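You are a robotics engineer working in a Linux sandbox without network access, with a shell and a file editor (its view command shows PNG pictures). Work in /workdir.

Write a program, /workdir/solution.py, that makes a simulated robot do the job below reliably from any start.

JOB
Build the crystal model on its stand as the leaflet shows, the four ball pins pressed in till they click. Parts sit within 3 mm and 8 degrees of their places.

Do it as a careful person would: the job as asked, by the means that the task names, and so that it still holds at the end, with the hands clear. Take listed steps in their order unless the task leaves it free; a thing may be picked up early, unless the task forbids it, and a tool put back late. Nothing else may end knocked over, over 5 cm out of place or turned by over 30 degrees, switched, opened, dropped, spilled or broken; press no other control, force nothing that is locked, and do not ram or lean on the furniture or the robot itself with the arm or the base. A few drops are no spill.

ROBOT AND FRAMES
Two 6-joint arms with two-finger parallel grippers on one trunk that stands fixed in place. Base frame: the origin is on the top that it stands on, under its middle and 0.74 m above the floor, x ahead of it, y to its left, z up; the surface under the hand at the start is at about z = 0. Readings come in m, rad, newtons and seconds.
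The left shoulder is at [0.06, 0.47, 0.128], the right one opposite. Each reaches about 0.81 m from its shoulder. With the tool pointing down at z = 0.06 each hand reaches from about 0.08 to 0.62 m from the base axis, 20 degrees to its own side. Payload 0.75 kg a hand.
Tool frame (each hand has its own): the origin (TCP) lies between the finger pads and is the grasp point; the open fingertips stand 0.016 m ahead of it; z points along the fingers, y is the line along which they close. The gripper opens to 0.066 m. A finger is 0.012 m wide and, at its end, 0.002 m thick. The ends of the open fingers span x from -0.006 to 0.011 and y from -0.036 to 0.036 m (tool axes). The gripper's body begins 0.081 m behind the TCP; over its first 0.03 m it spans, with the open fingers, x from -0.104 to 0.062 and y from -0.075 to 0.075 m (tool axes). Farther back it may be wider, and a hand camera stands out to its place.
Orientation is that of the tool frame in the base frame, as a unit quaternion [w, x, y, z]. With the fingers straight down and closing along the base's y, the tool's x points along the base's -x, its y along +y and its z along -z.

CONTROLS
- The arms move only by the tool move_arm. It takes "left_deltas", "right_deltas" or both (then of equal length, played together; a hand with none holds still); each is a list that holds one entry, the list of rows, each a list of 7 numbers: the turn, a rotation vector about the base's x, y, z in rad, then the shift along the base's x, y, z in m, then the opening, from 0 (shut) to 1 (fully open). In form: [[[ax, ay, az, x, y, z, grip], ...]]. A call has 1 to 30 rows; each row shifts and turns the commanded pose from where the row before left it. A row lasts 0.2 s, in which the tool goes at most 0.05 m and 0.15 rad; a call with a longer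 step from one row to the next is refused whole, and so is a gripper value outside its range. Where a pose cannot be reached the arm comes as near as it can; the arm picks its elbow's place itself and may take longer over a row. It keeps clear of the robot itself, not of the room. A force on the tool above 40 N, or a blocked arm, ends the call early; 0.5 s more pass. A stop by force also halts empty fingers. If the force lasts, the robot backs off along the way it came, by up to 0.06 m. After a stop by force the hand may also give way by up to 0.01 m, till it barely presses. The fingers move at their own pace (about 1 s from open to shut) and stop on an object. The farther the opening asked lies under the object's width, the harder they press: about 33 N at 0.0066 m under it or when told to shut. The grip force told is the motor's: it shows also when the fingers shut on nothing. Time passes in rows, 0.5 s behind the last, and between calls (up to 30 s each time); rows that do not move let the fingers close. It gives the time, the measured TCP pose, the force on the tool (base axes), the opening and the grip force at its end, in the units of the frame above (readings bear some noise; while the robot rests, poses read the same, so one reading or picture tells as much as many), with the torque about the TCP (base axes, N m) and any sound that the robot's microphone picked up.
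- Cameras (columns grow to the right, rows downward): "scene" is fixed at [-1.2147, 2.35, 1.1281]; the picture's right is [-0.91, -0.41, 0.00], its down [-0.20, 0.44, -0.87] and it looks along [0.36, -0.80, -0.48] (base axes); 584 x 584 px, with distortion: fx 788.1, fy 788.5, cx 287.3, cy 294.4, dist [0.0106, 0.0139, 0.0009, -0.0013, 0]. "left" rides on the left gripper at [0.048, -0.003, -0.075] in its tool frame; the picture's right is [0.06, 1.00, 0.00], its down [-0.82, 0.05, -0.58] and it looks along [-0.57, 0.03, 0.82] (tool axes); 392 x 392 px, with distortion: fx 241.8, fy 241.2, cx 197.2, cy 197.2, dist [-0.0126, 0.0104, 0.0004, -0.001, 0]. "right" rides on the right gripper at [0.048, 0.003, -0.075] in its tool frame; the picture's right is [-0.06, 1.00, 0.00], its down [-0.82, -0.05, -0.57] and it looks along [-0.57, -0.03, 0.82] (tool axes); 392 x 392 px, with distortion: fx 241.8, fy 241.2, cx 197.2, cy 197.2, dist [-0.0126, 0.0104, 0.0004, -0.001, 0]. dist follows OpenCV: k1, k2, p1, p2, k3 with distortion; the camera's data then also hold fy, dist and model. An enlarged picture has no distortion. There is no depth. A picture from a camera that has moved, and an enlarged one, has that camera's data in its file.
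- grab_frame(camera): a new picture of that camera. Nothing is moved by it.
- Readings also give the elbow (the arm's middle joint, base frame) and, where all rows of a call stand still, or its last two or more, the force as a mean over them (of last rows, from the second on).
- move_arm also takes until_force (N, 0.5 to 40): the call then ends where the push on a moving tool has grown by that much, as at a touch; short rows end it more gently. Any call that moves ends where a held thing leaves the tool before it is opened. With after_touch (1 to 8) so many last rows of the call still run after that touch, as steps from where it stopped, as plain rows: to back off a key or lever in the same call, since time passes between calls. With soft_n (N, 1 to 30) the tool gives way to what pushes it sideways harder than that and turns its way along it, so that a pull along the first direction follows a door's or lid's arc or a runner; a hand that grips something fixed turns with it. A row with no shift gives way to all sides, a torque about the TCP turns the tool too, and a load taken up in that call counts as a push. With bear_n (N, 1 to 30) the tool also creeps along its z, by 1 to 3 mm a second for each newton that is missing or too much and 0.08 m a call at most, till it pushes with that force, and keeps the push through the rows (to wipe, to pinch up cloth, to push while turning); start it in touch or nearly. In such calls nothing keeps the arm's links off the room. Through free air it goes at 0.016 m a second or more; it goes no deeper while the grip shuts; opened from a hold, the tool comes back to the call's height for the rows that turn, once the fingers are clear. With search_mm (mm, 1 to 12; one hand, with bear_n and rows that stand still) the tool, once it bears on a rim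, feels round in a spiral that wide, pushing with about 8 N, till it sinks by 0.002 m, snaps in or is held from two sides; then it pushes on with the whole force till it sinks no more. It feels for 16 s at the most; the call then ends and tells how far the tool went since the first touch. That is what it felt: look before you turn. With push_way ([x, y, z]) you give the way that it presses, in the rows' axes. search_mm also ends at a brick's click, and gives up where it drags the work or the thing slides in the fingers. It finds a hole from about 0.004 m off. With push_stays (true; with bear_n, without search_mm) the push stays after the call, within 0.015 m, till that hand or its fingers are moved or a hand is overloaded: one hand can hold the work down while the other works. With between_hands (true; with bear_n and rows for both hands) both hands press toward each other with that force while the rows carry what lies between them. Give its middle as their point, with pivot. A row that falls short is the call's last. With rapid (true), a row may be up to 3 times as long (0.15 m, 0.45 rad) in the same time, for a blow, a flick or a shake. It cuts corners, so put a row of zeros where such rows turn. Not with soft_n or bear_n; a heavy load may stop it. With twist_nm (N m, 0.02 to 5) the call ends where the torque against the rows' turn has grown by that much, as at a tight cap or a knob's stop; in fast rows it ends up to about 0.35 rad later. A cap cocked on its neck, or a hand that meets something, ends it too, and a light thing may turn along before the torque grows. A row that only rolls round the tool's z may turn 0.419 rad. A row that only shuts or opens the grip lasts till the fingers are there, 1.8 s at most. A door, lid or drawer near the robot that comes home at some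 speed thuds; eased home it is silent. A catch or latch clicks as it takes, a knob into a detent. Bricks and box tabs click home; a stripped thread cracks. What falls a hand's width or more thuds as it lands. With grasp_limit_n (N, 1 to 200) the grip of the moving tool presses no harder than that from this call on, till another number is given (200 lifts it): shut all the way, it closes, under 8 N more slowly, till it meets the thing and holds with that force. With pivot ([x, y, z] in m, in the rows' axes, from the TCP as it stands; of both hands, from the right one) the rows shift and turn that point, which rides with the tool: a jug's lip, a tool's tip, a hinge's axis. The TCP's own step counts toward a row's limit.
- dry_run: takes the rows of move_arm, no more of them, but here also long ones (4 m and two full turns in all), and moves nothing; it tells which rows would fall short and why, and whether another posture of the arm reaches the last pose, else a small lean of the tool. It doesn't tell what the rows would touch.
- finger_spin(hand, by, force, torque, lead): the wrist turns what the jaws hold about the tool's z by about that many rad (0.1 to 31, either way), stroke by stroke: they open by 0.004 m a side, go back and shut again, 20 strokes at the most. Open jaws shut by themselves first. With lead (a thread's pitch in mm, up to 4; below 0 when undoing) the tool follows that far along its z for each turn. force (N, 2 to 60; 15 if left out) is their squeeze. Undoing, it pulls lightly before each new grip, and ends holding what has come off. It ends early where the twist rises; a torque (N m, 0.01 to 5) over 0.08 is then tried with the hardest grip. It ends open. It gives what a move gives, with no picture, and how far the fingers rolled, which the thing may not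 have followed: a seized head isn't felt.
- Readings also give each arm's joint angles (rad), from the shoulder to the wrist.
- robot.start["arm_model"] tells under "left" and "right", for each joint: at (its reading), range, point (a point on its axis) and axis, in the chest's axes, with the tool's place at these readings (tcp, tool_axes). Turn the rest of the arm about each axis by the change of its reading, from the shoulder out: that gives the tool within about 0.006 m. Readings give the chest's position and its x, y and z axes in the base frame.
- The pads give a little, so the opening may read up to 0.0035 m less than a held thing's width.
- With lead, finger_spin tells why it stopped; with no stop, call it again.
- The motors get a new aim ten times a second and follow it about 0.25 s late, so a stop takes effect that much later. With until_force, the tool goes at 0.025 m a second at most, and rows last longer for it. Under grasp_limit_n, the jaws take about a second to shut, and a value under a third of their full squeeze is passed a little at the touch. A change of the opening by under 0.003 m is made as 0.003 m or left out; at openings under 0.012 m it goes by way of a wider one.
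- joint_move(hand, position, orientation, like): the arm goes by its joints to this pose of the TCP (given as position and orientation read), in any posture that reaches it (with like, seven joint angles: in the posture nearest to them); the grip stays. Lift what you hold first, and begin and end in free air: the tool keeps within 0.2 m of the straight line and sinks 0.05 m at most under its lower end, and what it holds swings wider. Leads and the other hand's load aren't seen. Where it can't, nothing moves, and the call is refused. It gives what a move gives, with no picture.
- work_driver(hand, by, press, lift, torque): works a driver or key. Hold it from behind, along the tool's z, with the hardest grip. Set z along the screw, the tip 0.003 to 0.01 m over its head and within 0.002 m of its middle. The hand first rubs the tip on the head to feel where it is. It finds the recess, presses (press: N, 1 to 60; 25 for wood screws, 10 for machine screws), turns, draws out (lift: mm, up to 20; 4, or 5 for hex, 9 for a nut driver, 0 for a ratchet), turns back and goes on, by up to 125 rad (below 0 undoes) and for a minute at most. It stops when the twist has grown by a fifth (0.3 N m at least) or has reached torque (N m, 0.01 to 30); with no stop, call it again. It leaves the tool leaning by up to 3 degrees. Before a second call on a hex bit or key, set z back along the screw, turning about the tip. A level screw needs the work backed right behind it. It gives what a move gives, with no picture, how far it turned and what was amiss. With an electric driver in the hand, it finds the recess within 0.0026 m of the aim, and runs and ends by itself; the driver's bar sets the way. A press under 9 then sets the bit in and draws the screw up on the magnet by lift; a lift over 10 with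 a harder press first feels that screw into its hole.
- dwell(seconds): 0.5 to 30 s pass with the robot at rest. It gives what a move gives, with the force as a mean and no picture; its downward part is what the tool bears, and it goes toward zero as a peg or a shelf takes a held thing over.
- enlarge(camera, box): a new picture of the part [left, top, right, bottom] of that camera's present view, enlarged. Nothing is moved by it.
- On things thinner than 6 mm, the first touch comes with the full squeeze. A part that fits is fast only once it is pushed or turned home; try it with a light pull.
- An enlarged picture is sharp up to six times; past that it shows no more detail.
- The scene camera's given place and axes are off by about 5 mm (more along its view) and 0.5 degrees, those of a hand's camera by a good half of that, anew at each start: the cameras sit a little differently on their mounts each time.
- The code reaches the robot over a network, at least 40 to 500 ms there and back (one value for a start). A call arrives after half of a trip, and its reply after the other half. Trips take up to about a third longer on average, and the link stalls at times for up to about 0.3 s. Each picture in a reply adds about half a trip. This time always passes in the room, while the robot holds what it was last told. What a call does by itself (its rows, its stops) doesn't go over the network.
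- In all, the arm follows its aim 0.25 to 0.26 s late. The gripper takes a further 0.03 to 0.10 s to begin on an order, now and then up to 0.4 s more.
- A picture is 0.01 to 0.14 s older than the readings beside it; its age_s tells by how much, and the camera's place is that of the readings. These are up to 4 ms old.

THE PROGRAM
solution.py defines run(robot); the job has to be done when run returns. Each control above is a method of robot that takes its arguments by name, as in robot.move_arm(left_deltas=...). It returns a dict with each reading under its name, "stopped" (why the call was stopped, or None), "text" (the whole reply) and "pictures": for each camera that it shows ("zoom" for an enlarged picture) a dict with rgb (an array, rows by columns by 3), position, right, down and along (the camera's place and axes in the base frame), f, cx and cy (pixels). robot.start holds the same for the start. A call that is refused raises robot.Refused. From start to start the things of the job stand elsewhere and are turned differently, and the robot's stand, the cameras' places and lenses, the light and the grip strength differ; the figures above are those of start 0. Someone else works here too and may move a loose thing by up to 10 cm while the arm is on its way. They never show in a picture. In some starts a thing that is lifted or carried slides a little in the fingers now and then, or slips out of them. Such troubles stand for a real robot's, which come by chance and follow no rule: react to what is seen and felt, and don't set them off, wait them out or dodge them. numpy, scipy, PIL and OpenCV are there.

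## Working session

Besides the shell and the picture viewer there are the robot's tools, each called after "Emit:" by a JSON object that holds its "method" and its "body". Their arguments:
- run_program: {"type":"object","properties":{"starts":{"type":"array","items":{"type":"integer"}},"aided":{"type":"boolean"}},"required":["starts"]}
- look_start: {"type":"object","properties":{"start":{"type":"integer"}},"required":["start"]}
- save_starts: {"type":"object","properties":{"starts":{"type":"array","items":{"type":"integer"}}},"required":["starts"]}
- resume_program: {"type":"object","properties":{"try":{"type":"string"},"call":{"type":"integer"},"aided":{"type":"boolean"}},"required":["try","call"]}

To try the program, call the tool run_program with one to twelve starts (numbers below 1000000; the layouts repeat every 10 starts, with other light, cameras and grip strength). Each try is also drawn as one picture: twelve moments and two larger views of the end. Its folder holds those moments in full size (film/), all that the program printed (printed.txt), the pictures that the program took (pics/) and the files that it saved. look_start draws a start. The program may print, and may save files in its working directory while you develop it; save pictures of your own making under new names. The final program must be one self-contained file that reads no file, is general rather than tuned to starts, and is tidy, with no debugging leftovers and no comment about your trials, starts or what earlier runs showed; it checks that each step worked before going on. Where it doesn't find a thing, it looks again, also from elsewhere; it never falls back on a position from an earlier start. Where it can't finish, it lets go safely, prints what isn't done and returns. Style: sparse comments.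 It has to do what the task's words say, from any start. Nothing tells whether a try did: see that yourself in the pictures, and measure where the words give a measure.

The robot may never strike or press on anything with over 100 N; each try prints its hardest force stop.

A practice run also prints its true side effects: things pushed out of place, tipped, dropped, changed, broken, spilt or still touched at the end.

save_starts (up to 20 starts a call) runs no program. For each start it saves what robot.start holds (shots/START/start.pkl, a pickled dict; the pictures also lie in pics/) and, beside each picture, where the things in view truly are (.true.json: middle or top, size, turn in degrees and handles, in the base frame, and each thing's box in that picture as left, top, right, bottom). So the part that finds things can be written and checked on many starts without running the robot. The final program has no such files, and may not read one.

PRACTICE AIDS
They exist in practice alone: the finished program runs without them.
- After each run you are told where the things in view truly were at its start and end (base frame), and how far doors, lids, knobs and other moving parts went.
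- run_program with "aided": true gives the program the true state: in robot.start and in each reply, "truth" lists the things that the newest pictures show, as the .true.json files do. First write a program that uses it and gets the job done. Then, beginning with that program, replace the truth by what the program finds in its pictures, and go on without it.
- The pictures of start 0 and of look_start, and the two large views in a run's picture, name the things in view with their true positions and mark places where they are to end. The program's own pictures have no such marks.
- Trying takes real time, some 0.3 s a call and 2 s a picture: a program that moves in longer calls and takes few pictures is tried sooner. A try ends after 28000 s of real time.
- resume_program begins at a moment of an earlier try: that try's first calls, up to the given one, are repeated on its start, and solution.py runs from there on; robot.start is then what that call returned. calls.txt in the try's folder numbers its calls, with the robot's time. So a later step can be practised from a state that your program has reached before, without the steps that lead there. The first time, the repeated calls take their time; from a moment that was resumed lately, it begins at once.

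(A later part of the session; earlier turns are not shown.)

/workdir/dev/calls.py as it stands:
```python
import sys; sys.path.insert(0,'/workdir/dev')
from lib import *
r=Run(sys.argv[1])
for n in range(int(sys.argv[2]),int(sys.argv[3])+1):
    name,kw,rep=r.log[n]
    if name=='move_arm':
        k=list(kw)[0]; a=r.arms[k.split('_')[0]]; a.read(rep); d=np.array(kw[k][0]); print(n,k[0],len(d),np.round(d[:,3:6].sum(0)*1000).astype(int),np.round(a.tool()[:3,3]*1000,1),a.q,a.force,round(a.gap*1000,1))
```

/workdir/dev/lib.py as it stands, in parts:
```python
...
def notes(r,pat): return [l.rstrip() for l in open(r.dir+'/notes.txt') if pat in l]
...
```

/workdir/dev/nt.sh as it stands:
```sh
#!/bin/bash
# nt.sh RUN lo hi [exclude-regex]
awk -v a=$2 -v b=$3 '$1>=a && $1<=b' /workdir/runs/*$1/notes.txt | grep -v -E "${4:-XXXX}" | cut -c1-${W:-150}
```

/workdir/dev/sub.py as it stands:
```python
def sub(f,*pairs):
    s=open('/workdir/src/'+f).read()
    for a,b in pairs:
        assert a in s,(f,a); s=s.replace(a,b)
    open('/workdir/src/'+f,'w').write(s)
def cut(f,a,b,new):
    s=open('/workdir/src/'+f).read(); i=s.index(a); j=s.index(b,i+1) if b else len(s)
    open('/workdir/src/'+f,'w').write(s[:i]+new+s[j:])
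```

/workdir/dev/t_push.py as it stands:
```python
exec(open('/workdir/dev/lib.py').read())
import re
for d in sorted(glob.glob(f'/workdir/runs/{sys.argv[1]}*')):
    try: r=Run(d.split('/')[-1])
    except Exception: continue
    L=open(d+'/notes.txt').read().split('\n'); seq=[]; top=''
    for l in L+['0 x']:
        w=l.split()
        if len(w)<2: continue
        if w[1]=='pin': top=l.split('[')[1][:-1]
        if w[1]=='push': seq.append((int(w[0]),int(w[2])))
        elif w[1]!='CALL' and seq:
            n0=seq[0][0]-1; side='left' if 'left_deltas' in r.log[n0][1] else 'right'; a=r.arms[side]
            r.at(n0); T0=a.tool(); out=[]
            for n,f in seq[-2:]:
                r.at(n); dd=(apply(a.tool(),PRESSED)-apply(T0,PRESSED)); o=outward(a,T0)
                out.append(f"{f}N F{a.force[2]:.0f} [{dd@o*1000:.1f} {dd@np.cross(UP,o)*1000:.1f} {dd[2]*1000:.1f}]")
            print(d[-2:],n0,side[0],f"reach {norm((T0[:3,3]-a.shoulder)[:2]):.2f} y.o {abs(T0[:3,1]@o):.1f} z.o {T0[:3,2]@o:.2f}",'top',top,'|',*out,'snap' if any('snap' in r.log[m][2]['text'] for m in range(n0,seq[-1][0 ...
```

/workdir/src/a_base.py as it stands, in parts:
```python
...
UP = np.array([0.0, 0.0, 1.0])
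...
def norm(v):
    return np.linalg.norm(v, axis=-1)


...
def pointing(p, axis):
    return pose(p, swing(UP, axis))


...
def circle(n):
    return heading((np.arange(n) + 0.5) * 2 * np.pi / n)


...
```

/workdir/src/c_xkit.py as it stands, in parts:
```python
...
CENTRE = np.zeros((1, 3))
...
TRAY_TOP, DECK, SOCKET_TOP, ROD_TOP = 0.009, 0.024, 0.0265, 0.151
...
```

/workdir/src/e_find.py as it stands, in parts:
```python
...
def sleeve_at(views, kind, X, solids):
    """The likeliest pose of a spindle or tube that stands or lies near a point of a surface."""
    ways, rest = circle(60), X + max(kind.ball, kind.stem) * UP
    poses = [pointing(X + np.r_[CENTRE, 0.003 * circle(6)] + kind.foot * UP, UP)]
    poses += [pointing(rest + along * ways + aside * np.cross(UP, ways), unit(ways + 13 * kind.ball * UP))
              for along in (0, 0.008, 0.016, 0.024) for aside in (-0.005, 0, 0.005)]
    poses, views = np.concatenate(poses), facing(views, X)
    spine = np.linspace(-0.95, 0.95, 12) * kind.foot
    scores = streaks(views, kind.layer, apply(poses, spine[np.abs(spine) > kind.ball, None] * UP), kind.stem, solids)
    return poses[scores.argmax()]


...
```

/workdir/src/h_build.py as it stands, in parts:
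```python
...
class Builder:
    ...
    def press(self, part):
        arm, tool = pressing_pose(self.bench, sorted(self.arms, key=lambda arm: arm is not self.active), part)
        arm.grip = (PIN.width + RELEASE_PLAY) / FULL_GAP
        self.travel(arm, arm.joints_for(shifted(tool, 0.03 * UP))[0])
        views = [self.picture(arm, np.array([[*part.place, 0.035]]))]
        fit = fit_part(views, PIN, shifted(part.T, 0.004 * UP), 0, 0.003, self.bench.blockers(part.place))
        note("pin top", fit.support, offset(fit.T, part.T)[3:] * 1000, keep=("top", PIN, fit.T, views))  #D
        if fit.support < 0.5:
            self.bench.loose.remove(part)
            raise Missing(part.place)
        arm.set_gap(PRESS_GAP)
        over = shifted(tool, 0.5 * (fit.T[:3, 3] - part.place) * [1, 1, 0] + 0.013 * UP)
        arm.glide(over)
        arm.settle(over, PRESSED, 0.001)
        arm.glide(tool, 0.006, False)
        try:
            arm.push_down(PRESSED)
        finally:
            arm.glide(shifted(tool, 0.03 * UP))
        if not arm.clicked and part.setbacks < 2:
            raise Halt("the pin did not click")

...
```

```bash
cd /workdir && cat src/b_arm.py; cd dev; python3 t_push.py 019 | tail -60
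```

```text
# ---------------------------------------------------------------- arms

UPPER_ARM, FOREARM, HAND = np.array([0.05955, 0.0, 0.3]), 0.3, 0.19974
WRIST_TO_TOOL = np.array([[0.0, 0, 1], [0, 1, 0], [-1, 0, 0]])
Q_LOW = np.array([-2.0, -1.3, 0.5, -2.6, 0.3, -2.98])
Q_HIGH = np.array([2.0, 1.17, 2.92, 2.6, 2.1, 2.98])
SAG = np.array([0, 0.0028, 0.0017, 0.011, 0.011, 0.0])           # rad per N m of gravity
GIVE = np.array([0, 0.004, 0.0027, 0.015, 0.015, 0.0])           # rad per N m of a push
FRICTION = np.array([0.003, 0.016, 0.007, 0.003, 0.003, 0.003])  # rad by which a joint trails its command
FULL_GAP = 0.066
# Spread of the calibration: joint offsets, joint flex, base turn and shift, camera turn and shift.
CAL_SPREAD = np.r_[0.03, 0.03, 0.03, 0.08, 0.08, 0.08, 1e-4, 0.003, 0.005, 0.01, 0.01, 0.01,
                   0.02, 0.02, 0.002, 0.015, 0.015, 0.01, [0.006] * 3, [0.004] * 3]


class Halt(Exception):
    """A step cannot go on as planned."""
    place = None


class OutOfReach(Halt):
    """The robot has held an arm back from its own body."""


class Missing(Halt):
    """A part is no longer at the place where it was."""

    def __init__(self, place):
        super().__init__("a part has gone from its place")
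        self.place = place


def camera_pose(picture):
    return pose(picture["position"], rot(rotvec(np.array([picture[axis] for axis in ("right", "down", "along")]).T)))


class Arm:
    def __init__(self, robot, side):
        model = robot.start["arm_model"][side]
        self.robot, self.side = robot, side
        self.shoulder = np.add(robot.start["chest position"], model["point"][1])
        self.sign = np.sign(model["axis"][0][2])
        self.cal, self.origin, self.friction = np.zeros(len(CAL_SPREAD)), np.eye(4), FRICTION
        self.grip, self.cast = 1.0, (0.0, 0.0)
        self.held = self.hold = self.width = self.first_gap = None
        self.clicked, self.failed_grasps = False, []
        self.read(robot.start)
        self.mount = inv(self.reading) @ camera_pose(robot.start["pictures"][side])
        self.sync()

    def read(self, reply):
        w, x, y, z = reply[self.side + "_orientation"]
        self.reading = pose(reply[self.side + "_position"], Rotation.from_quat([x, y, z, w]).as_matrix())
        self.q = np.delete(reply[self.side + "_joint angles"], 2)
        self.gap = reply[self.side + "_finger_gap"]
        self.force = np.array(reply[self.side + "_force"])

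    def sync(self):
        self.command, self.in_step = self.q - SAG * self.gravity(self.q), False

    def chain(self, q):
        """The nominal tool pose, and a point on each joint's axis with that axis."""
        q, s = np.asarray(q, float), self.sign
        waist = about(2, s * q[..., 0])
        elbow = self.shoulder + waist @ about(1, q[..., 1]) @ UPPER_ARM
        fore = waist @ about(1, q[..., 1] + q[..., 2] - np.pi / 2) @ about(0, s * q[..., 3])
        wrist = elbow + FOREARM * fore[..., 0]
        hand = fore @ about(1, q[..., 4]) @ about(0, s * q[..., 5])
        shoulder = np.broadcast_to(self.shoulder, elbow.shape)
        points = np.stack([shoulder, shoulder, elbow, wrist, wrist, wrist], -2)
        axes = np.stack([s * waist[..., 2], waist[..., 1], waist[..., 1], s * fore[..., 0], fore[..., 1],
                         s * hand[..., 0]], -2)
        return pose(wrist + HAND * hand[..., 0], hand @ WRIST_TO_TOOL), points, axes

    def gravity(self, q):
        T, points, axes = self.chain(q)
        shoulder, elbow, wrist = points[..., 1, :], points[..., 2, :], points[..., 3, :]
        torque = np.zeros(np.shape(q))
        for joints, mass, centre in ((2, 0.79, 0.3 * shoulder + 0.7 * elbow), (3, 0.8, 0.45 * elbow + 0.55 * wrist),
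                                     (6, 0.75, apply(T, [-0.02, 0, -0.1]))):
            moment = np.cross(centre[..., None, :] - points, -9.81 * mass * UP)
            torque[..., :joints] += np.sum(moment * axes, -1)[..., :joints]
        return torque

    def base(self):
        return self.origin @ pose(self.shoulder + self.cal[15:18], rot(self.cal[12:15])) @ pose(-self.shoulder)

    def bend(self, q):
        return self.cal[:6] + self.cal[6:12] * self.gravity(q)

    def tool_at(self, q):
        return self.base() @ self.chain(q + self.bend(q))[0]

    def tool(self):
        return self.tool_at(self.q) @ inv(self.chain(self.q)[0]) @ self.reading

    def camera_at(self, q, reading):
        return self.tool_at(q) @ pose(self.cal[21:24], rot(self.cal[18:21])) @ inv(self.chain(q)[0]) @ reading

    def camera_twists(self, q):
        """How each calibration value turns and shifts the camera, about the base's origin."""
        T, points, axes = self.chain(q + self.bend(q))

        def turns(axes, points):
            return np.c_[axes, np.cross(points, axes)]

        joints, still = turns(axes, points), np.zeros((3, 3))
        return np.r_[joints, joints * self.gravity(q)[:, None], turns(np.eye(3), self.shoulder),
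                     np.c_[still, np.eye(3)], turns(T[:3, :3].T, T[:3, 3]), np.c_[still, T[:3, :3].T]].T

    def joints_for(self, T):
        """Joint readings at which the tool truly has the pose T, and whether they are usable."""
        T, s = inv(self.base()) @ T, self.sign
        w = T[..., :3, 3] - HAND * T[..., :3, 2] - self.shoulder
        upper, crook, d = norm(UPPER_ARM), np.arctan2(UPPER_ARM[0], UPPER_ARM[2]), norm(w)
        yaw = np.arctan2(w[..., 1], w[..., 0])
        lift = angle(w, UP) - np.arccos(np.clip((upper ** 2 + d * d - FOREARM ** 2) / (2 * upper * d), -1, 1)) - crook
        elbow = np.arccos(np.clip((d * d - upper ** 2 - FOREARM ** 2) / (2 * upper * FOREARM), -1, 1)) + crook
        fore = about(2, yaw) @ about(1, lift + elbow - np.pi / 2)
        M = np.swapaxes(fore, -1, -2) @ T[..., :3, :3] @ WRIST_TO_TOOL.T
        true = np.stack([s * yaw, lift, elbow, s * np.arctan2(M[..., 1, 0], -M[..., 2, 0]),
                         np.arccos(np.clip(M[..., 0, 0], -1, 1)), s * np.arctan2(M[..., 0, 1], M[..., 0, 2])], -1)
        q = true - self.bend(true - self.cal[:6])
        return q, np.all((q > Q_LOW) & (q < Q_HIGH), -1)

    def rows(self, moves):
        return {self.side + "_deltas": [[[*map(float, move), float(self.grip)] for move in moves]]}

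    def send(self, moves):
        for i in range(0, len(moves), 30):
            try:
                reply = self.robot.move_arm(**self.rows(moves[i:i + 30]))
            except self.robot.Refused as refusal:
                self.sync()
                raise Halt(f"a move of the {self.side} arm was refused: {refusal}") from refusal
            self.read(reply)
            self.clicked |= "snap" in reply["text"] or "click" in reply["text"]
            if reply["stopped"]:
                self.sync()
                raise Halt(f"the {self.side} arm's move ended early: {reply['stopped']}")
            if "out of reach" in reply["text"]:
                self.sync()
                raise OutOfReach(f"a place is out of the {self.side} arm's reach")

    def can_follow(self, path):
        qs = between([self.command, *(path - SAG * self.gravity(np.array(path)))], 30 // len(path))
        try:
            return "fall short" not in self.robot.dry_run(**self.rows(deltas(self.chain(qs)[0])))["text"]
        except self.robot.Refused:
            return False

    def follow(self, path, step=0.035, free=True):
        """Moves through joint readings, with commands that lead them by the sag and the friction."""
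        fine = between([self.q, *path], 24)
        run = np.r_[0, np.cumsum(self.row_shares(fine, step))]
        marks = np.linspace(0, run[-1], int(np.ceil(run[-1])) + 1)
        if run[-1] > 0.5:
            marks = np.unique(np.r_[marks, 0.35 * marks[1], run[-1] - marks[1] * np.array([0.45, 0.15, 0.04])])
        aims = np.stack([np.interp(marks, run, joint) for joint in fine.T], -1)
        ways = np.clip(np.diff(aims, axis=0) / np.diff(marks)[:, None] * run[-1] / 0.002, -1, 1)
        self.steer(aims[1:] - SAG * self.gravity(aims[1:]) + ways * self.friction)
        miss = self.q - path[-1]
        if np.abs(miss).max() > 0.08:
            self.sync()
            raise Halt(f"the {self.side} arm fell short")
        if free:
            self.friction = np.clip(self.friction - 0.12 * ways[-1] * miss * self.in_step, FRICTION / 2, 2 * FRICTION)
            self.command = self.command + (0.5 if self.in_step else 1) * miss
            self.in_step = True

    def row_shares(self, qs, step):
        moves = deltas(self.chain(qs)[0])
        return np.maximum.reduce([norm(moves[:, 3:]) / step, norm(moves[:, :3]) / min(0.14, 4 * step),
                                  np.abs(np.diff(qs, axis=0)).max(1) / (5 * step)]) + 1e-9

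    def steer(self, commands):
        commands = np.r_[[self.command], commands]
        counts = np.ceil(self.row_shares(commands, 0.047) * 0.97).astype(int)
        rows = [np.linspace(a, b, n, endpoint=False) for a, b, n in zip(commands, commands[1:], counts)]
        self.command = commands[-1]
        self.send(np.r_[deltas(self.chain(np.concatenate(rows + [commands[-1:]]))[0]), np.zeros((1, 6))])

    def straight(self, start, end, n=4):
        return self.joints_for(np.array([nudged(start, k * offset(end, start) / n) for k in range(1, n + 1)]))[0]

    def glide(self, T, step=0.012, free=True):
        self.follow(self.straight(self.tool(), T), step, free)

    def settle(self, T, point=(0, 0, 0), within=0.0007):
        """Corrects the pose until a point of the tool is over its aim."""
        for _ in range(6):
            miss = apply(self.tool(), point) - apply(T, point)
            if norm(miss * [1, 1, 0.4]).max() < within:
                break
            self.glide(T)
            within *= 1.12

    def approach(self, T, slack):
        """Moves along the fingers to the pose, easing off at a touch, and tells whether it got within the slack."""
        with suppress(OutOfReach):
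            self.glide(backed(T, 0.012))
            calm = self.force
            self.glide(T, 0.006)
            if (calm - self.force) @ T[:3, 2] > 6:
                note("touched", calm, self.force)  #D
                self.glide(backed(self.tool(), 0.001))
            else:
                self.settle(T, within=0.0012)
        return norm(offset(self.tool(), T)[3:]) < slack

    def has_lost(self):
        return self.held and self.gap < 0.78 * self.width - 0.003

    def set_gap(self, gap):
        self.grip = np.clip(gap / FULL_GAP, 0, 1)
        self.send(np.zeros((2, 6)))

    def push_down(self, point):
        """Winds up the soft joints, step by step, for a straight push at a point of the tool till something clicks."""
        T, joints, axes = self.chain(self.q + self.bend(self.q))
        wind = GIVE * np.sum(np.cross(apply(T, point) - joints, -UP) * axes, 1)
        start, q, tool, aim = self.command, self.q, self.tool(), self.tool()
        for force in range(4, 48, 4):
            if self.clicked or norm(self.force) > 37:
                break
            aim = shifted(aim, (apply(tool, point) - apply(self.tool(), point)) * [0.7, 0.7, 0])
            self.steer([start + force * wind + self.joints_for(aim)[0] - q])
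            note("push", force, self.force, (self.chain(self.q + self.bend(self.q))[0] - T)[:3, 3] * 1000)  #D
        self.steer([start])


def between(knots, n):
    return np.concatenate([np.linspace(a, b, n, endpoint=False) for a, b in zip(knots, knots[1:])] + [knots[-1:]])


def deltas(T):
    return np.c_[rotvec(T[1:, :3, :3] @ np.swapaxes(T[:-1, :3, :3], 1, 2)), np.diff(T[:, :3, 3], axis=0)]
90 295 r reach 0.54 y.o 1.0 z.o 0.18 top 0. 1.38 5.41 | 4N F12 [-0.7 -0.2 -2.3] 8N F9 [-2.1 0.0 -4.2] snap
90 353 l reach 0.45 y.o 0.8 z.o 0.01 top -0.4 1.09 4.41 | 4N F11 [-0.5 -0.5 -2.0] snap
90 419 l reach 0.49 y.o 0.1 z.o 0.01 top 0.05 1.18 7.02 | 4N F13 [-0.2 0.1 -1.8] snap
90 476 l reach 0.43 y.o 0.1 z.o 0.01 top -0.07 -0.11 6.31 | 4N F11 [-2.2 0.2 -3.4] snap
91 345 r reach 0.45 y.o 1.0 z.o 0.02 top 0.15 0.35 6.46 | 12N F19 [-0.7 0.4 -1.4] 16N F20 [-0.9 -0.3 -5.1] snap
91 395 r reach 0.46 y.o 0.9 z.o 0.01 top  0.04 -0.06 5.72 | 8N F14 [-1.2 0.3 -1.5] 12N F17 [-1.5 -0.3 -5.1] snap
91 462 r reach 0.52 y.o 0.7 z.o 0.19 top 0.62 2.79 6.08 | 28N F23 [-1.4 -1.9 -1.4] 32N F24 [-1.5 -1.5 -4.6] snap
91 571 r reach 0.53 y.o 0.9 z.o 0.14 top 0.43 0.31 6.38 | 16N F19 [-2.0 -0.5 -1.3] 20N F20 [-2.9 0.4 -4.9] snap
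92 272 r reach 0.51 y.o 0.9 z.o 0.01 top -0.87 0.94 5.89 | 8N F14 [-0.5 0.6 -0.8] 12N F15 [-1.0 0.4 -4.6] snap
92 314 r reach 0.52 y.o 0.9 z.o 0.01 top 1.72 0.58 6.05 | 20N F17 [-1.3 0.3 -1.9] 24N F16 [-1.6 0.1 -5.5] snap
92 426 l reach 0.45 y.o 1.0 z.o 0.01 top  0.62 -2.86 4.59 | 8N F12 [-1.4 0.1 -2.5] 12N F15 [-1.5 -0.2 -3.9] snap
92 505 l reach 0.51 y.o 0.7 z.o 0.01 top 1.33 0.94 5.75 | 4N F8 [-1.5 0.2 -2.0] 8N F13 [-2.6 0.1 -3.6] snap
93 291 r reach 0.54 y.o 0.7 z.o 0.02 top -1.1 1.02 9.39 | 16N F15 [-1.2 0.1 -1.5] 20N F16 [-1.4 -0.3 -4.9] snap
93 420 l reach 0.50 y.o 1.0 z.o 0.01 top -0.82 -1.11 5.75 | 4N F12 [-0.5 -0.4 -1.8] 8N F11 [-2.1 -0.3 -3.7] snap
93 458 r reach 0.50 y.o 1.0 z.o 0.02 top -0.04 0.97 6.15 | 8N F12 [-1.2 -0.2 -2.4] 12N F14 [-1.9 -0.3 -3.8] snap
93 583 l reach 0.47 y.o 1.0 z.o 0.01 top 0.23 0.34 6.35 | 12N F15 [-2.5 0.1 -1.3] 16N F18 [-2.7 0.3 -5.1] snap
94 288 l reach 0.52 y.o 0.9 z.o 0.01 top  0.46 -1.44 5.34 | 16N F18 [-0.9 -1.2 -1.1] 20N F24 [-1.7 0.3 -4.8] snap
94 334 r reach 0.57 y.o 0.9 z.o 0.33 top -0.82 0.19 6.76 | 12N F14 [-2.2 0.2 -3.2] 16N F16 [-3.0 -0.1 -6.4] snap
94 393 l reach 0.52 y.o 0.8 z.o 0.01 top  0.78 -0.1 3.64 | 16N F9 [-0.5 0.2 -0.0] 20N F9 [-0.9 0.2 -3.2] snap
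95 345 l reach 0.48 y.o 0.9 z.o 0.01 top -0.03 -0.32 6.36 | 12N F14 [-0.5 -0.5 -1.3] 16N F14 [-1.8 -0.3 -5.4] snap
95 433 l reach 0.46 y.o 1.0 z.o 0.02 top  2.61 -1.49 6.12 | 20N F29 [-0.3 -0.0 -1.3] 24N F30 [-0.4 0.2 -1.3] NONE
95 447 l reach 0.45 y.o 1.0 z.o 0.01 top  2.75 -2.48 4.03 | 24N F26 [-0.9 0.9 -0.1] 28N F30 [-1.1 0.9 -3.6] snap
95 544 l reach 0.54 y.o 0.9 z.o 0.18 top -0.16 -1.13 6.92 | 8N F13 [-1.4 -1.1 -0.5] 12N F13 [-2.0 -0.4 -4.1] snap
95 655 r reach 0.53 y.o 0.7 z.o 0.01 top 2.31 0.98 6.16 | 24N F10 [-0.8 -0.8 -2.6] 28N F12 [-0.9 -0.5 -6.6] snap
96 331 r reach 0.41 y.o 1.0 z.o 0.02 top -0.13 1.27 5.67 | 8N F19 [0.2 0.2 -1.1] 12N F17 [-2.9 -0.5 -4.6] snap
96 396 r reach 0.38 y.o 1.0 z.o 0.01 top 3.13 0.46 5.77 | 24N F28 [-0.5 -0.2 -0.7] 28N F30 [-0.5 -0.2 -0.8] snap
96 466 r reach 0.45 y.o 0.8 z.o 0.01 top  0.11 -0.55 4.81 | 12N F18 [-1.6 0.7 -0.9] 16N F22 [-1.7 0.2 -4.7] snap
96 510 r reach 0.47 y.o 0.9 z.o 0.02 top 2.22 1.1 6.  | 16N F21 [-0.7 1.1 -1.5] 20N F22 [-2.2 0.2 -5.1] snap
97 324 r reach 0.53 y.o 1.0 z.o 0.14 top -1.32 1.79 4.76 | 4N F11 [-0.4 -0.7 -1.8] 8N F12 [-2.3 -0.5 -4.3] snap
97 383 l reach 0.45 y.o 1.0 z.o 0.01 top -0.77 -1.46 5.78 | 8N F15 [-1.0 0.2 -1.7] 12N F17 [-2.9 0.2 -4.3] snap
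97 456 l reach 0.39 y.o 0.9 z.o 0.01 top  1.4 -2.11 5.48 | 28N F33 [-0.4 0.0 -1.8] 32N F36 [-0.9 0.0 -1.8] snap
97 589 l reach 0.44 y.o 0.7 z.o 0.01 top -0.04 0.11 4.  | 4N F9 [0.3 -0.2 -1.6] 8N F12 [-1.0 -0.2 -3.7] snap
98 396 l reach 0.49 y.o 1.0 z.o 0.01 top  0.95 -1.88 5.56 | 4N F11 [-1.3 -0.1 -3.0] snap
98 436 r reach 0.57 y.o 0.6 z.o 0.17 top  3.17 -0.03 5.42 | 16N F4 [-3.1 -1.6 -2.5] 20N F7 [-2.1 0.1 -5.7] snap
98 493 l reach 0.50 y.o 0.1 z.o 0.01 top  1.84 -0.07 5.88 | 12N F12 [-1.7 -0.3 -2.8] 16N F13 [-2.9 -0.8 -5.2] snap
98 661 l reach 0.55 y.o 0.9 z.o 0.18 top -0.38 -0.85 5.87 | 8N F11 [-2.0 -0.1 -1.7] 12N F9 [-3.2 0.6 -3.7] snap
99 299 r reach 0.53 y.o 0.9 z.o 0.18 top  1.38 -0.04 9.24 | 16N F16 [-1.1 0.8 -2.4] 20N F17 [-2.0 1.3 -6.2] snap
99 365 l reach 0.48 y.o 0.8 z.o 0.01 top 0.19 0.16 5.05 | 8N F12 [-0.9 0.1 -2.3] 12N F11 [-1.2 -0.2 -4.2] snap
99 449 l reach 0.45 y.o 0.9 z.o 0.01 top -0.57 -2.07 5.62 | 8N F13 [-0.5 -0.1 -0.4] 12N F14 [-1.7 0.0 -3.8] snap
99 518 l reach 0.50 y.o 0.8 z.o 0.02 top 1.62 1.1 5.17 | 4N F16 [-0.1 -0.0 -0.3] 8N F14 [-2.9 -0.5 -3.6] snap
```

```bash
cd /workdir/dev && cat > e.py <<'E'
from sub import *
sub('e_find.py',
("""    ways, rest = circle(60), X + max(kind.ball, kind.stem) * UP
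    poses = [pointing(X + np.r_[CENTRE, 0.003 * circle(6)] + kind.foot * UP, UP)]
""","""    ways, feet, rest = circle(60), X * [1, 1, 0] + np.r_[CENTRE, 0.003 * circle(6)], X + max(kind.ball, kind.stem) * UP
    poses = [pointing(feet + (level + kind.foot) * UP, UP) for level in (0, TRAY_TOP, DECK)]
"""))
E
python3 e.py; cd ..; W=130 dev/nt.sh 019_start95 425 460 "hold|held|stand"; echo; W=130 dev/nt.sh 019_start97 448 470 "hold|held|stand"; python3 dev/calls.py 019_start97 463 467 | cut -c1-400; python3 dev/t_push.py 017 018 | awk '{print $(NF-5)}' | sort -n | uniq -c | tr '\n' ' '
```

```text
428 pin top 0.984 [ 2.61 -1.49 6.12]
434 push 4 [ 4.8 -5.8 16.8] [ 0.58 -1.05 0.02]
435 push 8 [ 6.8 -8.9 19.8] [ 0.29 -0.53 -0.87]
436 push 12 [ 5.9 -8.6 25. ] [ 0.43 -0.77 -0.53]
437 push 16 [ 6.5 -10.2 29.5] [ 0.08 -0.14 -1.54]
438 push 20 [ 4.4 -6.5 28.7] [-0.18 0.33 -2.13]
439 push 24 [ 4.4 -5.1 30.2] [-0.18 0.33 -2.13]
440 CALL ['stopped in row 2 (left hand): the force on the tool passed its limit at 40 N (the readings are from after the stop); th
441 HALT the left arm's move ended early: stopped in row 2 (left hand): the force on the tool passed its limit at 40 N (the readin
441 ==== ball pin 3
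443 pin top 1 [ 2.75 -2.48 4.03]
448 push 4 [ 3.3 -6.6 15.8] [-0.15 0.28 -0.55]
449 push 8 [ 4.3 -8.7 20.1] [-0.04 0.09 -0.05]
450 push 12 [ 1.5 -0.4 18.6] [-0.26 0.47 -0.28]
451 push 16 [-0.7 3. 18.9] [-0.15 1.22 -0.29]
452 push 20 [ 2.2 -2.5 23.8] [ 0.19 1.41 -0.29]
453 push 24 [ 0.1 1.6 26.2] [ 0.53 1.59 -0.29]
454 CALL ['heard: snap']
454 push 28 [ 2.1 -2. 29.9] [-0.03 1.8 -3.48]
457 seated 0.979 47 [-0. -0. -0. 2.31 -1.78 0.46]
457 ==== ball pin 2

448 down 0 [-13.72 -10.57 -3.24 1.78 -2.54 5.03] [ 1.7 -6.1 15.2]
453 pin top 1 [ 1.4 -2.11 5.48]
457 push 4 [ 2.3 -2.1 13.6] [ 0.43 -0.02 0. ]
458 push 8 [ 3.5 -4.1 16.9] [ 0.53 0.67 -0.58]
459 push 12 [ 2.6 -3.4 19.7] [ 0.34 0.58 -0.58]
460 push 16 [ 1.5 -0.7 22.2] [ 0.09 0.67 -1.54]
461 push 20 [ 5.2 -6.1 27.5] [-0.27 0.51 -1.54]
462 push 24 [ 3. 1. 27.3] [-0.29 0.05 -1.53]
463 push 28 [ 2.2 -3.2 32.8] [-0.29 0.05 -1.53]
464 push 32 [ 1.6 -0.2 35.6] [-0.46 0.42 -1.53]
465 CALL ['heard: snap', 'stopped in row 2 (left hand): the force on the tool passed its limit at 50 N (the readings are from afte
466 HALT the left arm's move ended early: stopped in row 2 (left hand): the force on the tool passed its limit at 50 N (the readin
466 ==== ball pin 2
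469 seated 1 64 [ 0. 0. 0. 1.48 -2.47 0.47]
469 ==== ball pin 1
463 l 2 [ 0  1 -3] [225.  116.3 123.6] [ 1.14  0.13  1.76 -0.01  1.24  1.89] [ 2.2 -3.2 32.8] 7.8
464 l 2 [ 0  1 -3] [224.8 116.7 123.6] [ 1.14  0.13  1.76 -0.01  1.24  1.89] [ 1.6 -0.2 35.6] 7.8
465 l 2 [ 0  1 -3] [224.4 117.8 120.3] [ 1.15  0.14  1.76 -0.02  1.24  1.89] [ 1.  -1.   3.5] 7.3
466 l 8 [ 0  1 39] [224.2 119.4 149.1] [ 1.14  0.11  1.7  -0.01  1.34  1.89] [-1.   1.6 -7.1] 7.3
467 l 9 [ -1 -20  48] [225.7  95.7 201.5] [1.15 0.05 1.61 0.01 1.31 1.63] [  5.9 -11.5   4.6] 65.8
      6 4N       4 8N       5 12N       9 16N       3 20N       4 24N       2 28N       1 32N       1 36N 
```

```bash
cd /workdir/dev && cat > t_top.py <<'E'
import glob,re,sys,numpy as np
np.set_printoptions(precision=2,suppress=True)
R=[]
for f in sorted(sum((glob.glob(f'/workdir/runs/{a}_*/notes.txt') for a in sys.argv[1:]),[])):
    top=None
    for l in open(f):
        v=[np.array(x.split(),float) for x in re.findall(r'\[([-\d. e]+)\]',l)]
        if 'pin top' in l: top=v[0]; F=None
        if ' push ' in l and 'CALL' not in l: F=(int(l.split()[2]),v[0])
        if 'seated' in l and top is not None and F: R.append([*top[:2],*v[0][3:5],F[0],F[1][2]]); top=None
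R=np.array(R); print(len(R)); t,s=R[:,:2],R[:,2:4]
print('gain',(t*s).sum()/(t*t).sum(),'rms top',t.std(0),'seated',s.std(0),'diff',(t-s).std(0),(t-s).mean(0), 'resid .5',(s-.5*t).std(0))
for name,e in(('|top|',np.linalg.norm(t,axis=1)),('|top-seat|',np.linalg.norm(t-s,axis=1)),('|seat-.5top|',np.linalg.norm(s-.5*t,axis=1))): print(name,np.corrcoef(e,R[:,5])[0,1],np.corrcoef(e,R[:,4])[0,1])
E
python3 t_top.py 017 018 019
```

```text
109
gain 0.6477000205009289 rms top [1.25 1.5 ] seated [1.09 1.2 ] diff [0.78 0.92] [0.21 0.04] resid .5 [0.71 0.76]
|top| 0.35211797876797585 0.35252803098597046
|top-seat| 0.07828852253592679 0.264801077702816
|seat-.5top| 0.24127399200737987 0.24924485220628706
```

```bash
cd /workdir && sed -i 's/shifted(tool, 0.5 \* (fit.T/shifted(tool, 0.7 * (fit.T/' src/h_build.py; W=150 dev/nt.sh 019_start95 245 292 "held|stand"; echo; W=150 dev/nt.sh 019_start97 722 756 "held|stand"; python3 dev/calls.py 019_start97 730 739 | cut -c1-300; cat src/g_plan.py
```

```text
245 hold True [ 5.03 9.92 1.75 0.84 -0.02 -1.1 ]
248 hold True [-3.66 -2. -1.25 0.03 0.32 -0.13]
254 hold True [ 8.3 -2.97 2.81 0.11 -0.13 -0.26]
256 hold True [-8.61 22.17 -2.71 0.05 -0.02 0.27]
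256 entered [[ 0.64 -0.24 -11.57]] [ 2.5 -4. 4.7]
257 down 0.044 [-4.71 -4.09 -0.84 -0.43 0.52 46.06] [ 1.2 -0.7 3.7]
260 seated 1 64 [ 0. 0. 0. -0.43 0.14 -0.22]
260 ==== ball pin 4
265 inspect ball pin [ 109.3 -156.11 15.47] [-0.9 0.42 -0.11] 0.966
265 shaft [-0.81 0.58 0.03] 0.306
265 plan right 5.06 3.88 lean 45.3 [-0.65 -0.39 -0.65] [3. 0. 9.] 0.048 [0.36 0.02 0.09] 0
266 HALT there is no clear way
266 ==== ball pin 4
270 inspect ball pin [ 122.25 -255.7 15.08] [-0.75 0.66 0.02] 0.992
270 shaft [-0.75 0.66 -0.01] 0.31
270 plan right 3.22 2.14 lean 44.7 [-0.72 0. -0.69] [3. 0. 9.] 0.048 [0.36 0.02 0.09] 0
273 last look 1 [ 0. 0. 0. -0.64 0.68 -0.07]
276 gripped 27.7 [-4.63 -0.52 -3.44 -0.23 -0.77 -0.73] [-2.4 2.9 4.1]
277 ==== ball pin 4
278 hold True [ 15.98 -7.04 -16.58 0.82 0.22 -1.27]
281 INJECTED ball pin [0.24 0.04 0.2 ]
281 HALT dropped on purpose
281 ==== ball pin 4
289 red ball [0.22 0.14 0.01] 0.263
289 stock {}
289 ==== ball pin 4

724 inspect black tube [ 161.75 -121.78 32.19] [-0. 0. 1.] 0.63
724 plan left 0.695 0.175 lean 18.9 [-0.32 0. -0.95] [ 7.8 0. 21.21] 0.032 [0.27 0.14 0.09] 0
728 last look 0.902 [ 2.91 -0.45 0. 0.62 -0.13 -1.49]
731 gripped 12.7 [-5.44 -3.45 0.89 -0.19 -0.78 -0.25] [0.7 3.7 3.7]
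734 INJECTED black tube [ 0.16 -0.12 0.07]
734 HALT dropped on purpose
734 ==== black tube 1
735 hold False [0. 0. 0. 0. 0. 0.]
736 hold False [0. 0. 0. 0. 0. 0.]
737 HALT the left arm fell short
737 ==== black tube 1
738 hold False [0. 0. 0. 0. 0. 0.]
739 hold False [0. 0. 0. 0. 0. 0.]
742 hold False [0. 0. 0. 0. 0. 0.]
743 hold False [0. 0. 0. 0. 0. 0.]
744 hold False [0. 0. 0. 0. 0. 0.]
746 hold True [-7.4 3.58 2.5 1.17 0.02 -0.02]
748 put down [0.06 0.15 0.03] [-21.18 4.45 10.42 -1.31 -3.19 9.41] [ 3. 4.1 30.8]
750 ==== black tube 1
754 inspect black tube [ 54.67 146.99 29.18] [-0.02 0.06 1. ] 0.44
756 inspect black tube [ 54.63 147.22 29.69] [-0.02 0.06 1. ] 0.319
756 HALT a part has gone from its place
756 ==== black tube 1
730 l 8 [ -1   0 -18] [ 163.1 -123.2   54.5] [ 1.38  0.73  1.08  0.06  1.01 -0.24] [ 0.8 -1.2  3.6] 31.7
731 l 2 [0 0 0] [ 162.2 -123.2   53.8] [ 1.39  0.73  1.08  0.06  1.01 -0.24] [0.7 3.7 3.7] 12.7
732 l 3 [ 3 -3 44] [ 162.  -122.3   67.1] [ 1.39  0.72  1.04  0.06  1.07 -0.24] [-0.3  2.8 -7.3] 12.7
733 l 2 [0 0 0] [ 162.4 -123.1   69. ] [ 1.39  0.72  1.04  0.06  1.07 -0.23] [-0.5 -1.4 -6. ] 19.8
734 l 2 [0 0 0] [ 163.  -122.7   68.9] [ 1.38  0.72  1.04  0.06  1.07 -0.23] [ 0.7 -4.4  0. ] 12.7
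737 l 19 [ 66 143 191] [229.9   7.6 274.2] [ 1.33  0.37  0.94 -0.28  1.66 -1.38] [  4.1 -19.2   7.3] 12.7


# ---------------------------------------------------------------- planning

def tool_turns():
    leans = [np.sin(lean) * circle(n) - np.cos(lean) * UP
             for lean, n in ((1e-6, 1), (0.17, 8), (0.34, 12), (0.5, 16), (0.65, 20), (0.79, 24))]
    rolls = about(2, np.arange(24) * np.pi / 12) @ np.diag([-1.0, 1, -1])
    return (swing(-UP, np.concatenate(leans))[:, None] @ rolls).reshape(-1, 3, 3)


TURNS = tool_turns()
FLIP = np.diag([1.0, -1, -1, 1])
CRUISE, BACK_OFF, LIFT, HOVER = 0.172, 0.045, 0.04, 0.016
LEAST_ROOM, RELEASE_PLAY = 0.002, 0.009
PRESS_GAP, PRESSED = 0.008, np.array([PAD_X, 0, 0.0305])  # the opening, and the ball's place under the fingertips
# Where a part may be gripped, with a cost for each choice: how far from its middle, and how near the fingertips.
GRIP_SPOTS = {PIN: [(0, 0), (0.03, 2.5), (0.046, 2.5)], FRAME: [(0.011, 0), (0, 1.5)]}
DEPTHS = [(0.007, 0), (0.009, 0.7), (0.0115, 3), (0.0135, 8)]
FRAME_DEPTHS = [(0.0055, -2.5), (0.0065, -1.2), (0.0075, 0), (0.009, 1.5), *DEPTHS[2:]]

Goal = namedtuple("Goal", "T rise fall")  # a part's resting pose, the height it comes from, how far it may slide down
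Grasp = namedtuple("Grasp", "cost hold tool gap depth width", defaults=[None] * 4)
Plan = namedtuple("Plan", "cost arm grasp goal T fall")


def strain(q):
    limits = np.exp((Q_LOW - q).clip(None, 0) / 0.08) + np.exp((q - Q_HIGH).clip(None, 0) / 0.08)
    return limits.sum(-1) + ((1.0 - q[..., 2]).clip(0) / 0.35) ** 2


def lean_cost(T):
    return (angle(T[..., :3, 2], -UP) / 0.8) ** 2


def crowding(room):
    return np.where(room < LEAST_ROOM, np.inf, (np.clip(0.007 - room, 0, None) / 0.0025) ** 2)


def outward(arm, T):
    return unit((T[..., :3, 3] - arm.shoulder) * [1, 1, 0])


def slant(arm, T):
    """How much a way up has to lean away from the arm's own foot."""
    return 0.45 * np.clip((0.175 - norm(T[..., :2, 3] - arm.shoulder[:2])) / 0.04, 0, 1)


def lifted(arm, T):
    return shifted(T, LIFT * (UP + slant(arm, T)[..., None] * outward(arm, T)))


def foot_room(arm, q, gap):
    """Roughly how far the hand, where the robot believes it to be, is from the zone kept free around its foot."""
    hand = (lattice([0], (-gap / 2, gap / 2), [-0.018], 0.052) + lattice([0], (-0.023, 0.023), [-0.091], 0.084)
            + [[-0.088, 0, -0.107, 0.06]])
    X = placed(arm.chain(q - SAG * arm.gravity(q))[0], np.array(hand))
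    return (np.hypot((norm(X[..., :2] - arm.shoulder[:2]) - 0.085).clip(0), X[..., 2] - 0.063) - X[..., 3]).min(-1)


def grip_choices(part, aside):
    """Tool orientations with their gripped points, and what speaks against each."""
    kind, axis, R = part.kind, part.T[:3, 2], TURNS
    if kind is FRAME:
        points, R = np.repeat(apply(part.T, SOCKETS), len(R), 0), np.tile(R, (4, 1, 1))
        square = unit(points - part.place) * np.sign(np.sum((points - part.place) * R[:, :, 1], 1) + 1e-9)[:, None]
        points = points + aside * np.cross(axis, square) * np.sign(axis[2])
    else:
        along = np.sign(R[:, :, 2] @ axis) * (kind.foot - 0.015) * isinstance(kind, Sleeve) + aside
        points, square = part.place - np.outer(along, axis), unit(R[:, :, 1] - np.outer(R[:, :, 1] @ axis, axis))
    near = angle(R[:, :, 1], square) < 0.15
    R = np.where(near[:, None, None], swing(R[:, :, 1], square) @ R, R)
    cost = 10 * (R[:, :, 1] @ axis) ** 2
    if isinstance(kind, Bead):
        cost += 2 * (np.arccos(np.abs(R @ unit(LENS) @ axis)) - 0.7).clip(0, 0.6)
    keep = near | (kind.layer in RADIUS and not aside)
    return R[keep], points[keep], cost[keep]


def grasps(bench, arm, part):
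    return [grasp for spot in GRIP_SPOTS.get(part.kind, [(0, 0)]) for grasp in grasps_at(bench, arm, part, *spot)]


def grasps_at(bench, arm, part, aside, dislike):
    R, points, base_cost = grip_choices(part, aside)
    for T in arm.failed_grasps:
        base_cost += (0.7 + 2.5 * (np.sum(R * T[:3, :3], (1, 2)) > 2.9)) * (norm(points - T[:3, 3]) < 0.022)
    kind, solids, own = part.kind, bench.solids(part), part_solids(part.kind, part.T)
    width = 2 * kind.stem if aside else kind.width
    best, tools, sizes = np.full(len(R), np.inf), pose(points, R), np.zeros((len(R), 3))
    for depth, shallow in FRAME_DEPTHS if kind is FRAME else DEPTHS:
        T = pose(points - R @ [PAD_X, 0, depth], R)
        q, usable = arm.joints_for(np.array([T, backed(T, 0.02), backed(T, BACK_OFF), lifted(arm, T)]))
        for play, narrow in ((0.018, 0), (0.009, 1)):
            cost = base_cost + dislike + shallow + narrow + lean_cost(T) + strain(q).max(0)
            cost += ((0.012 - foot_room(arm, q, width + play).min(0)).clip(0) / 0.007) ** 2
            i = np.flatnonzero(usable.all(0) & (cost < np.minimum(best, 40)))
            shut = placed(T[i], jaws(width))
            room = np.minimum(clearance(hand_spheres(arm, q[:, i], width + play), solids, 0.008).min(0),
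                              clearance(shut, solids, 0.008))
            cost = cost[i] + crowding(room - (clearance(shut, own, 0.002) < -0.0015))
            i, cost = i[cost < best[i]], cost[cost < best[i]]
            best[i], tools[i], sizes[i] = cost, T[i], (width + play, depth, width)
    holds = inv(tools) @ part.T
    if kind.flips:
        holds[holds[:, 2, 2] > 0] @= FLIP
    return [Grasp(cost, hold, tool, *size) for cost, hold, tool, size in zip(best, holds, tools, sizes) if cost < np.inf]


def best_plan(bench, arm, kind, grasp_list, goals):
    """The cheapest way to bring a part, in one of these grasps, to one of these goals; None if there is none."""
    if not grasp_list:
        return None
    n = 4 if kind is FRAME else 24
    rests = np.array([goal.T for goal in goals])[:, None] @ flat(0, 0, np.arange(n) * 2 * np.pi / n)
    holds = inv(np.array([grasp.hold for grasp in grasp_list]))
    reserve = grasp_list[0].tool is not None  # a part that is yet to be gripped will not sit quite as planned
    g, s, y = np.nonzero(np.einsum("syi,gi->gsy", rests[..., 2, :3], holds[:, :3, 2]) < -0.48 - 0.1 * reserve)
    tools = rests[s, y] @ holds[g]
    rises, falls = np.array([goal[1:] for goal in goals])[s].T
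    costs, interim = np.array([grasp.cost for grasp in grasp_list])[g] + lean_cost(tools), goals[0].rise == LIFT
    if kind in (PIN, TUBE, SPINDLE):
        costs += (3 if interim else 40) * (holds[g, 2, 0] + 0.03).clip(0, 0.3)  # seen end on by the camera
    order, solids, best = np.argsort(costs), bench.solids(), None

    def column(i, heights):
        return arm.joints_for(shifted(tools[i], heights[..., None] * UP))

    def room_at(q):
        return clearance(hand_spheres(arm, q, kind.width + RELEASE_PLAY), solids, 0.012) - 0.0015 * (1 + reserve)

    def unseen(i):
        sight = np.linspace(apply(tools[i], LENS), apply(rests[s[i], y[i]], -0.4 * kind.foot * UP), 16, axis=1)
        return clearance(np.insert(sight + rises[i, None, None] * UP, 3, 0.006, -1), solids, 0.001) < 0

    for i in np.array_split(order, len(order) // 1500 + 1):
        if not len(i) or best and costs[i[0]] > best.cost - 0.3:
            break
        q, usable = column(i, np.array([falls[i], rises[i]]))
        i, q = i[usable.all(0)], q[:, usable.all(0)]
        costs[i] += 0 if interim else 2.5 * unseen(i)
        rough = costs[i] + strain(q).max(0) + crowding(room_at(q[0]))
        i = i[np.argsort(rough)[:min(80, np.isfinite(rough).sum())]]
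        if not len(i):
            continue
        heights = np.linspace(rises[i], 0, 14)
        q, usable = column(i, heights)
        total = costs[i] + np.maximum.accumulate(strain(q) + crowding(room_at(q) * usable))
        total += heights / 0.001 if interim else (heights / 0.06) ** 2
        total[heights > falls[i] + 1e-6] = np.inf
        level, j = np.unravel_index(total.argmin(), total.shape)
        if total[level, j] < (best.cost if best else np.inf):
            k = i[j]
            best = Plan(total[level, j], arm, grasp_list[g[k]], goals[s[k]], rests[s[k], y[k]], heights[level, j])
    return best


def resting_goals(bench, kind, giver, taker, hold=None):
    """Ways to leave a part on the table so that the taker can grip it well: standing, lying, or as it is held."""
    attitudes = [] if kind is PIN else [(pose(kind.foot * UP), (0.4, -0.4) if kind is FRAME else (0,))]
    if kind is FRAME:
        yield Goal(bench.frame_rest, LIFT, 0.013)
    else:
        lying = pose(max(kind.ball, kind.stem) * UP, about(1, -1.41 if kind is PIN else -np.pi / 2))
        attitudes.append((lying, (-0.8, -0.35, 0.35, 0.8)))
    for lean in () if hold is None else (0.6, -0.6) if kind is FRAME and abs(hold[2, 2]) < 0.5 else (0,):
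        hanging = FLIP @ pose(R=about(0, lean) @ hold[:3, :3])
        spheres = placed(hanging, kind.spheres())
        attitudes.append((shifted(hanging, (spheres[:, 3] - spheres[:, 2]).max() * UP), (np.pi,)))
    x, y = (values.ravel() for values in np.meshgrid(np.arange(0.055, 0.47, 0.015), np.arange(-0.36, 0.37, 0.015)))
    away, solids = np.arctan2(y - taker.shoulder[1], x - taker.shoulder[0]), bench.solids()
    for attitude, turns in attitudes:
        rests = np.concatenate([flat(x, y, away + turn) @ attitude for turn in turns])
        room = clearance(placed(shifted(rests, UP), kind.spheres()), [(shifted(T, UP), *rest) for T, *rest in solids], 0.05)
        cost = np.where(room < 0.012, np.inf, ((0.05 - room) / 0.03) ** 2)
        cost += (np.clip(0.22 - norm(rests[:, :2, 3] - bench.stand[:2, 3]), 0, None) / 0.08) ** 2
        cost += (np.clip(0.2 - norm(rests[:, :2, 3]), 0, None) / 0.07) ** 2
        for arm in (giver, taker):
            cost += ((norm(rests[:, :2, 3] - arm.shoulder[:2]) - 0.38) / 0.13) ** 2
        for _ in range(8):
            T = rests[cost.argmin()]
            if np.isfinite(cost.min()):
                yield Goal(T, LIFT, 0.013)
            cost[(norm(rests[:, :3, 3] - T[:3, 3]) < 0.05) & (norm(rests[:, :3, 1] - T[:3, 1]) < 0.3)] = np.inf


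def pressing_pose(bench, arms, pin):
    """An arm and a tool pose that set both fingertips on top of a pin's ball."""
    R, options = TURNS[TURNS[:, 2, 2] < -0.9], []
    T = pose(pin.place - R @ PRESSED, R)
    for rank, arm in enumerate(arms):
        q, usable = arm.joints_for(np.array([T, shifted(T, 0.03 * UP)]))
        room = clearance(hand_spheres(arm, q[0], PRESS_GAP), bench.solids(pin)) * usable.all(0)
        cost = rank + 8 * lean_cost(T) + 2 * strain(q).max(0) + crowding(room - 0.005) + 0.1 * norm(q[0] - arm.q)
        options.append((cost.min(), rank, arm, T[cost.argmin()]))
    if not np.isfinite(min(options)[0]):
        raise Halt("the pin cannot be reached from above")
    return min(options)[2:]


def viewpoint(bench, arm, X, distances, penalty, pitches=(0.2, 0.38)):
    """Joint readings from which the hand's camera has X in plain view; penalty rates the directions from X."""
    rays = [about(0, side) @ about(1, -pitch) @ UP for pitch in pitches for side in (-0.33, 0, 0.33)
            if pitch < 0.25 or not side and not arm.held]
    spots = np.array([LENS + distance * ray for distance in distances for ray in rays])
    R = np.repeat(TURNS[::2], len(spots), 0)
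    T = pose(X - (R @ np.tile(spots, (len(TURNS[::2]), 1))[..., None])[..., 0], R)
    q, usable = arm.joints_for(T)
    usable &= T[:, 2, 3] > CRUISE + 0.012
    q, eyes, solids = q[usable], apply(T[usable], LENS), bench.solids()
    cost = penalty(unit(eyes - X)) + 5 * norm(eyes - X) + 2 * strain(q) + norm((q - arm.q) * [1, 1, 1, 0.5, 0.5, 0.3])
    for i in np.array_split(np.argsort(cost), len(cost) // 40 + 1):
        spheres = hand_spheres(arm, q[i], arm.gap, True)
        sight = X + unit(eyes[i] - X)[:, None] * np.linspace(0.085, 0.25, 20)[:, None]
        plain = clearance(np.insert(sight, 3, 0.012, -1), bench.fixtures) > 0
        good = plain & (clearance(spheres, solids) > 0.02) & ((spheres[..., 2] - spheres[..., 3]).min(1) > CRUISE - 0.005)
        if good.any():
            return q[i[good.argmax()]]
    raise Halt("there is no viewpoint")


def route(bench, arm, goal):
    """Joint readings that lead to the goal well clear of everything: up, across and down."""
    solids, gap, rng = bench.solids(), max(arm.gap, arm.grip * FULL_GAP), np.random.default_rng(0)

    def raised(q, level, drawn_in=0.0):
        spheres, T = hand_spheres(arm, q, gap, True), arm.tool_at(q)
        rise = level - (spheres[:, 2] - spheres[:, 3]).min()
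        if rise < 0.004 and not drawn_in:
            return q
        ways = UP + np.outer(slant(arm, T) - np.array([0, 0.3, 0.6, 1, 1.5]), outward(arm, T))
        options = arm.joints_for(shifted(T, max(rise, 0) * ways - drawn_in * outward(arm, T)))[0]
        return options[np.argmax(options[:, 2] > Q_LOW[2])].clip(Q_LOW, Q_HIGH)

    def spare_room(path):
        spheres = hand_spheres(arm, between([arm.q, *path], 30), gap, True)
        room = clearance(spheres, solids)
        run = np.r_[0, np.cumsum(norm(np.diff(spheres[..., :3], axis=0)).max(1))]
        needed = np.minimum(np.minimum(room[0] + 0.08 * run, room[-1] + 0.08 * (run[-1] - run)) - 0.004, 0.018)
        return (room - needed).min(), room.min() - min(room[0] - 0.002, room[-1] - 0.002, 0.005)

    def candidates():
        if np.abs(goal - arm.q).max() < 0.25:
            yield [goal]
        for drawn_in, level in product((0, 0.06, 0.12), (CRUISE, CRUISE + 0.025, CRUISE + 0.06)):
            detour = [raised(q, level, drawn_in) for q in (arm.q, goal) if drawn_in and q[1] > -0.3]
            yield [raised(arm.q, level), *detour, raised(goal, level), goal]
        for _ in range(150):
            ends = [raised(q, rng.uniform(0.08, 0.24)) for q in (arm.q, goal)]
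            knots = np.array([ends[0], raised(np.mean(ends, 0), rng.uniform(0.18, 0.26)), ends[1]])
            yield [*(knots + rng.normal(size=(3, 6)) * rng.uniform(0, 0.2, (3, 1))).clip(Q_LOW, Q_HIGH), goal]

    rated = []
    for path in candidates():
        spare, least = spare_room(path)
        if spare > 0:
            return path
        rated += [(spare, path)] * bool(least > 0)
    if not rated:
        raise Halt("there is no clear way")
    return max(rated, key=lambda entry: entry[0])[1]
```

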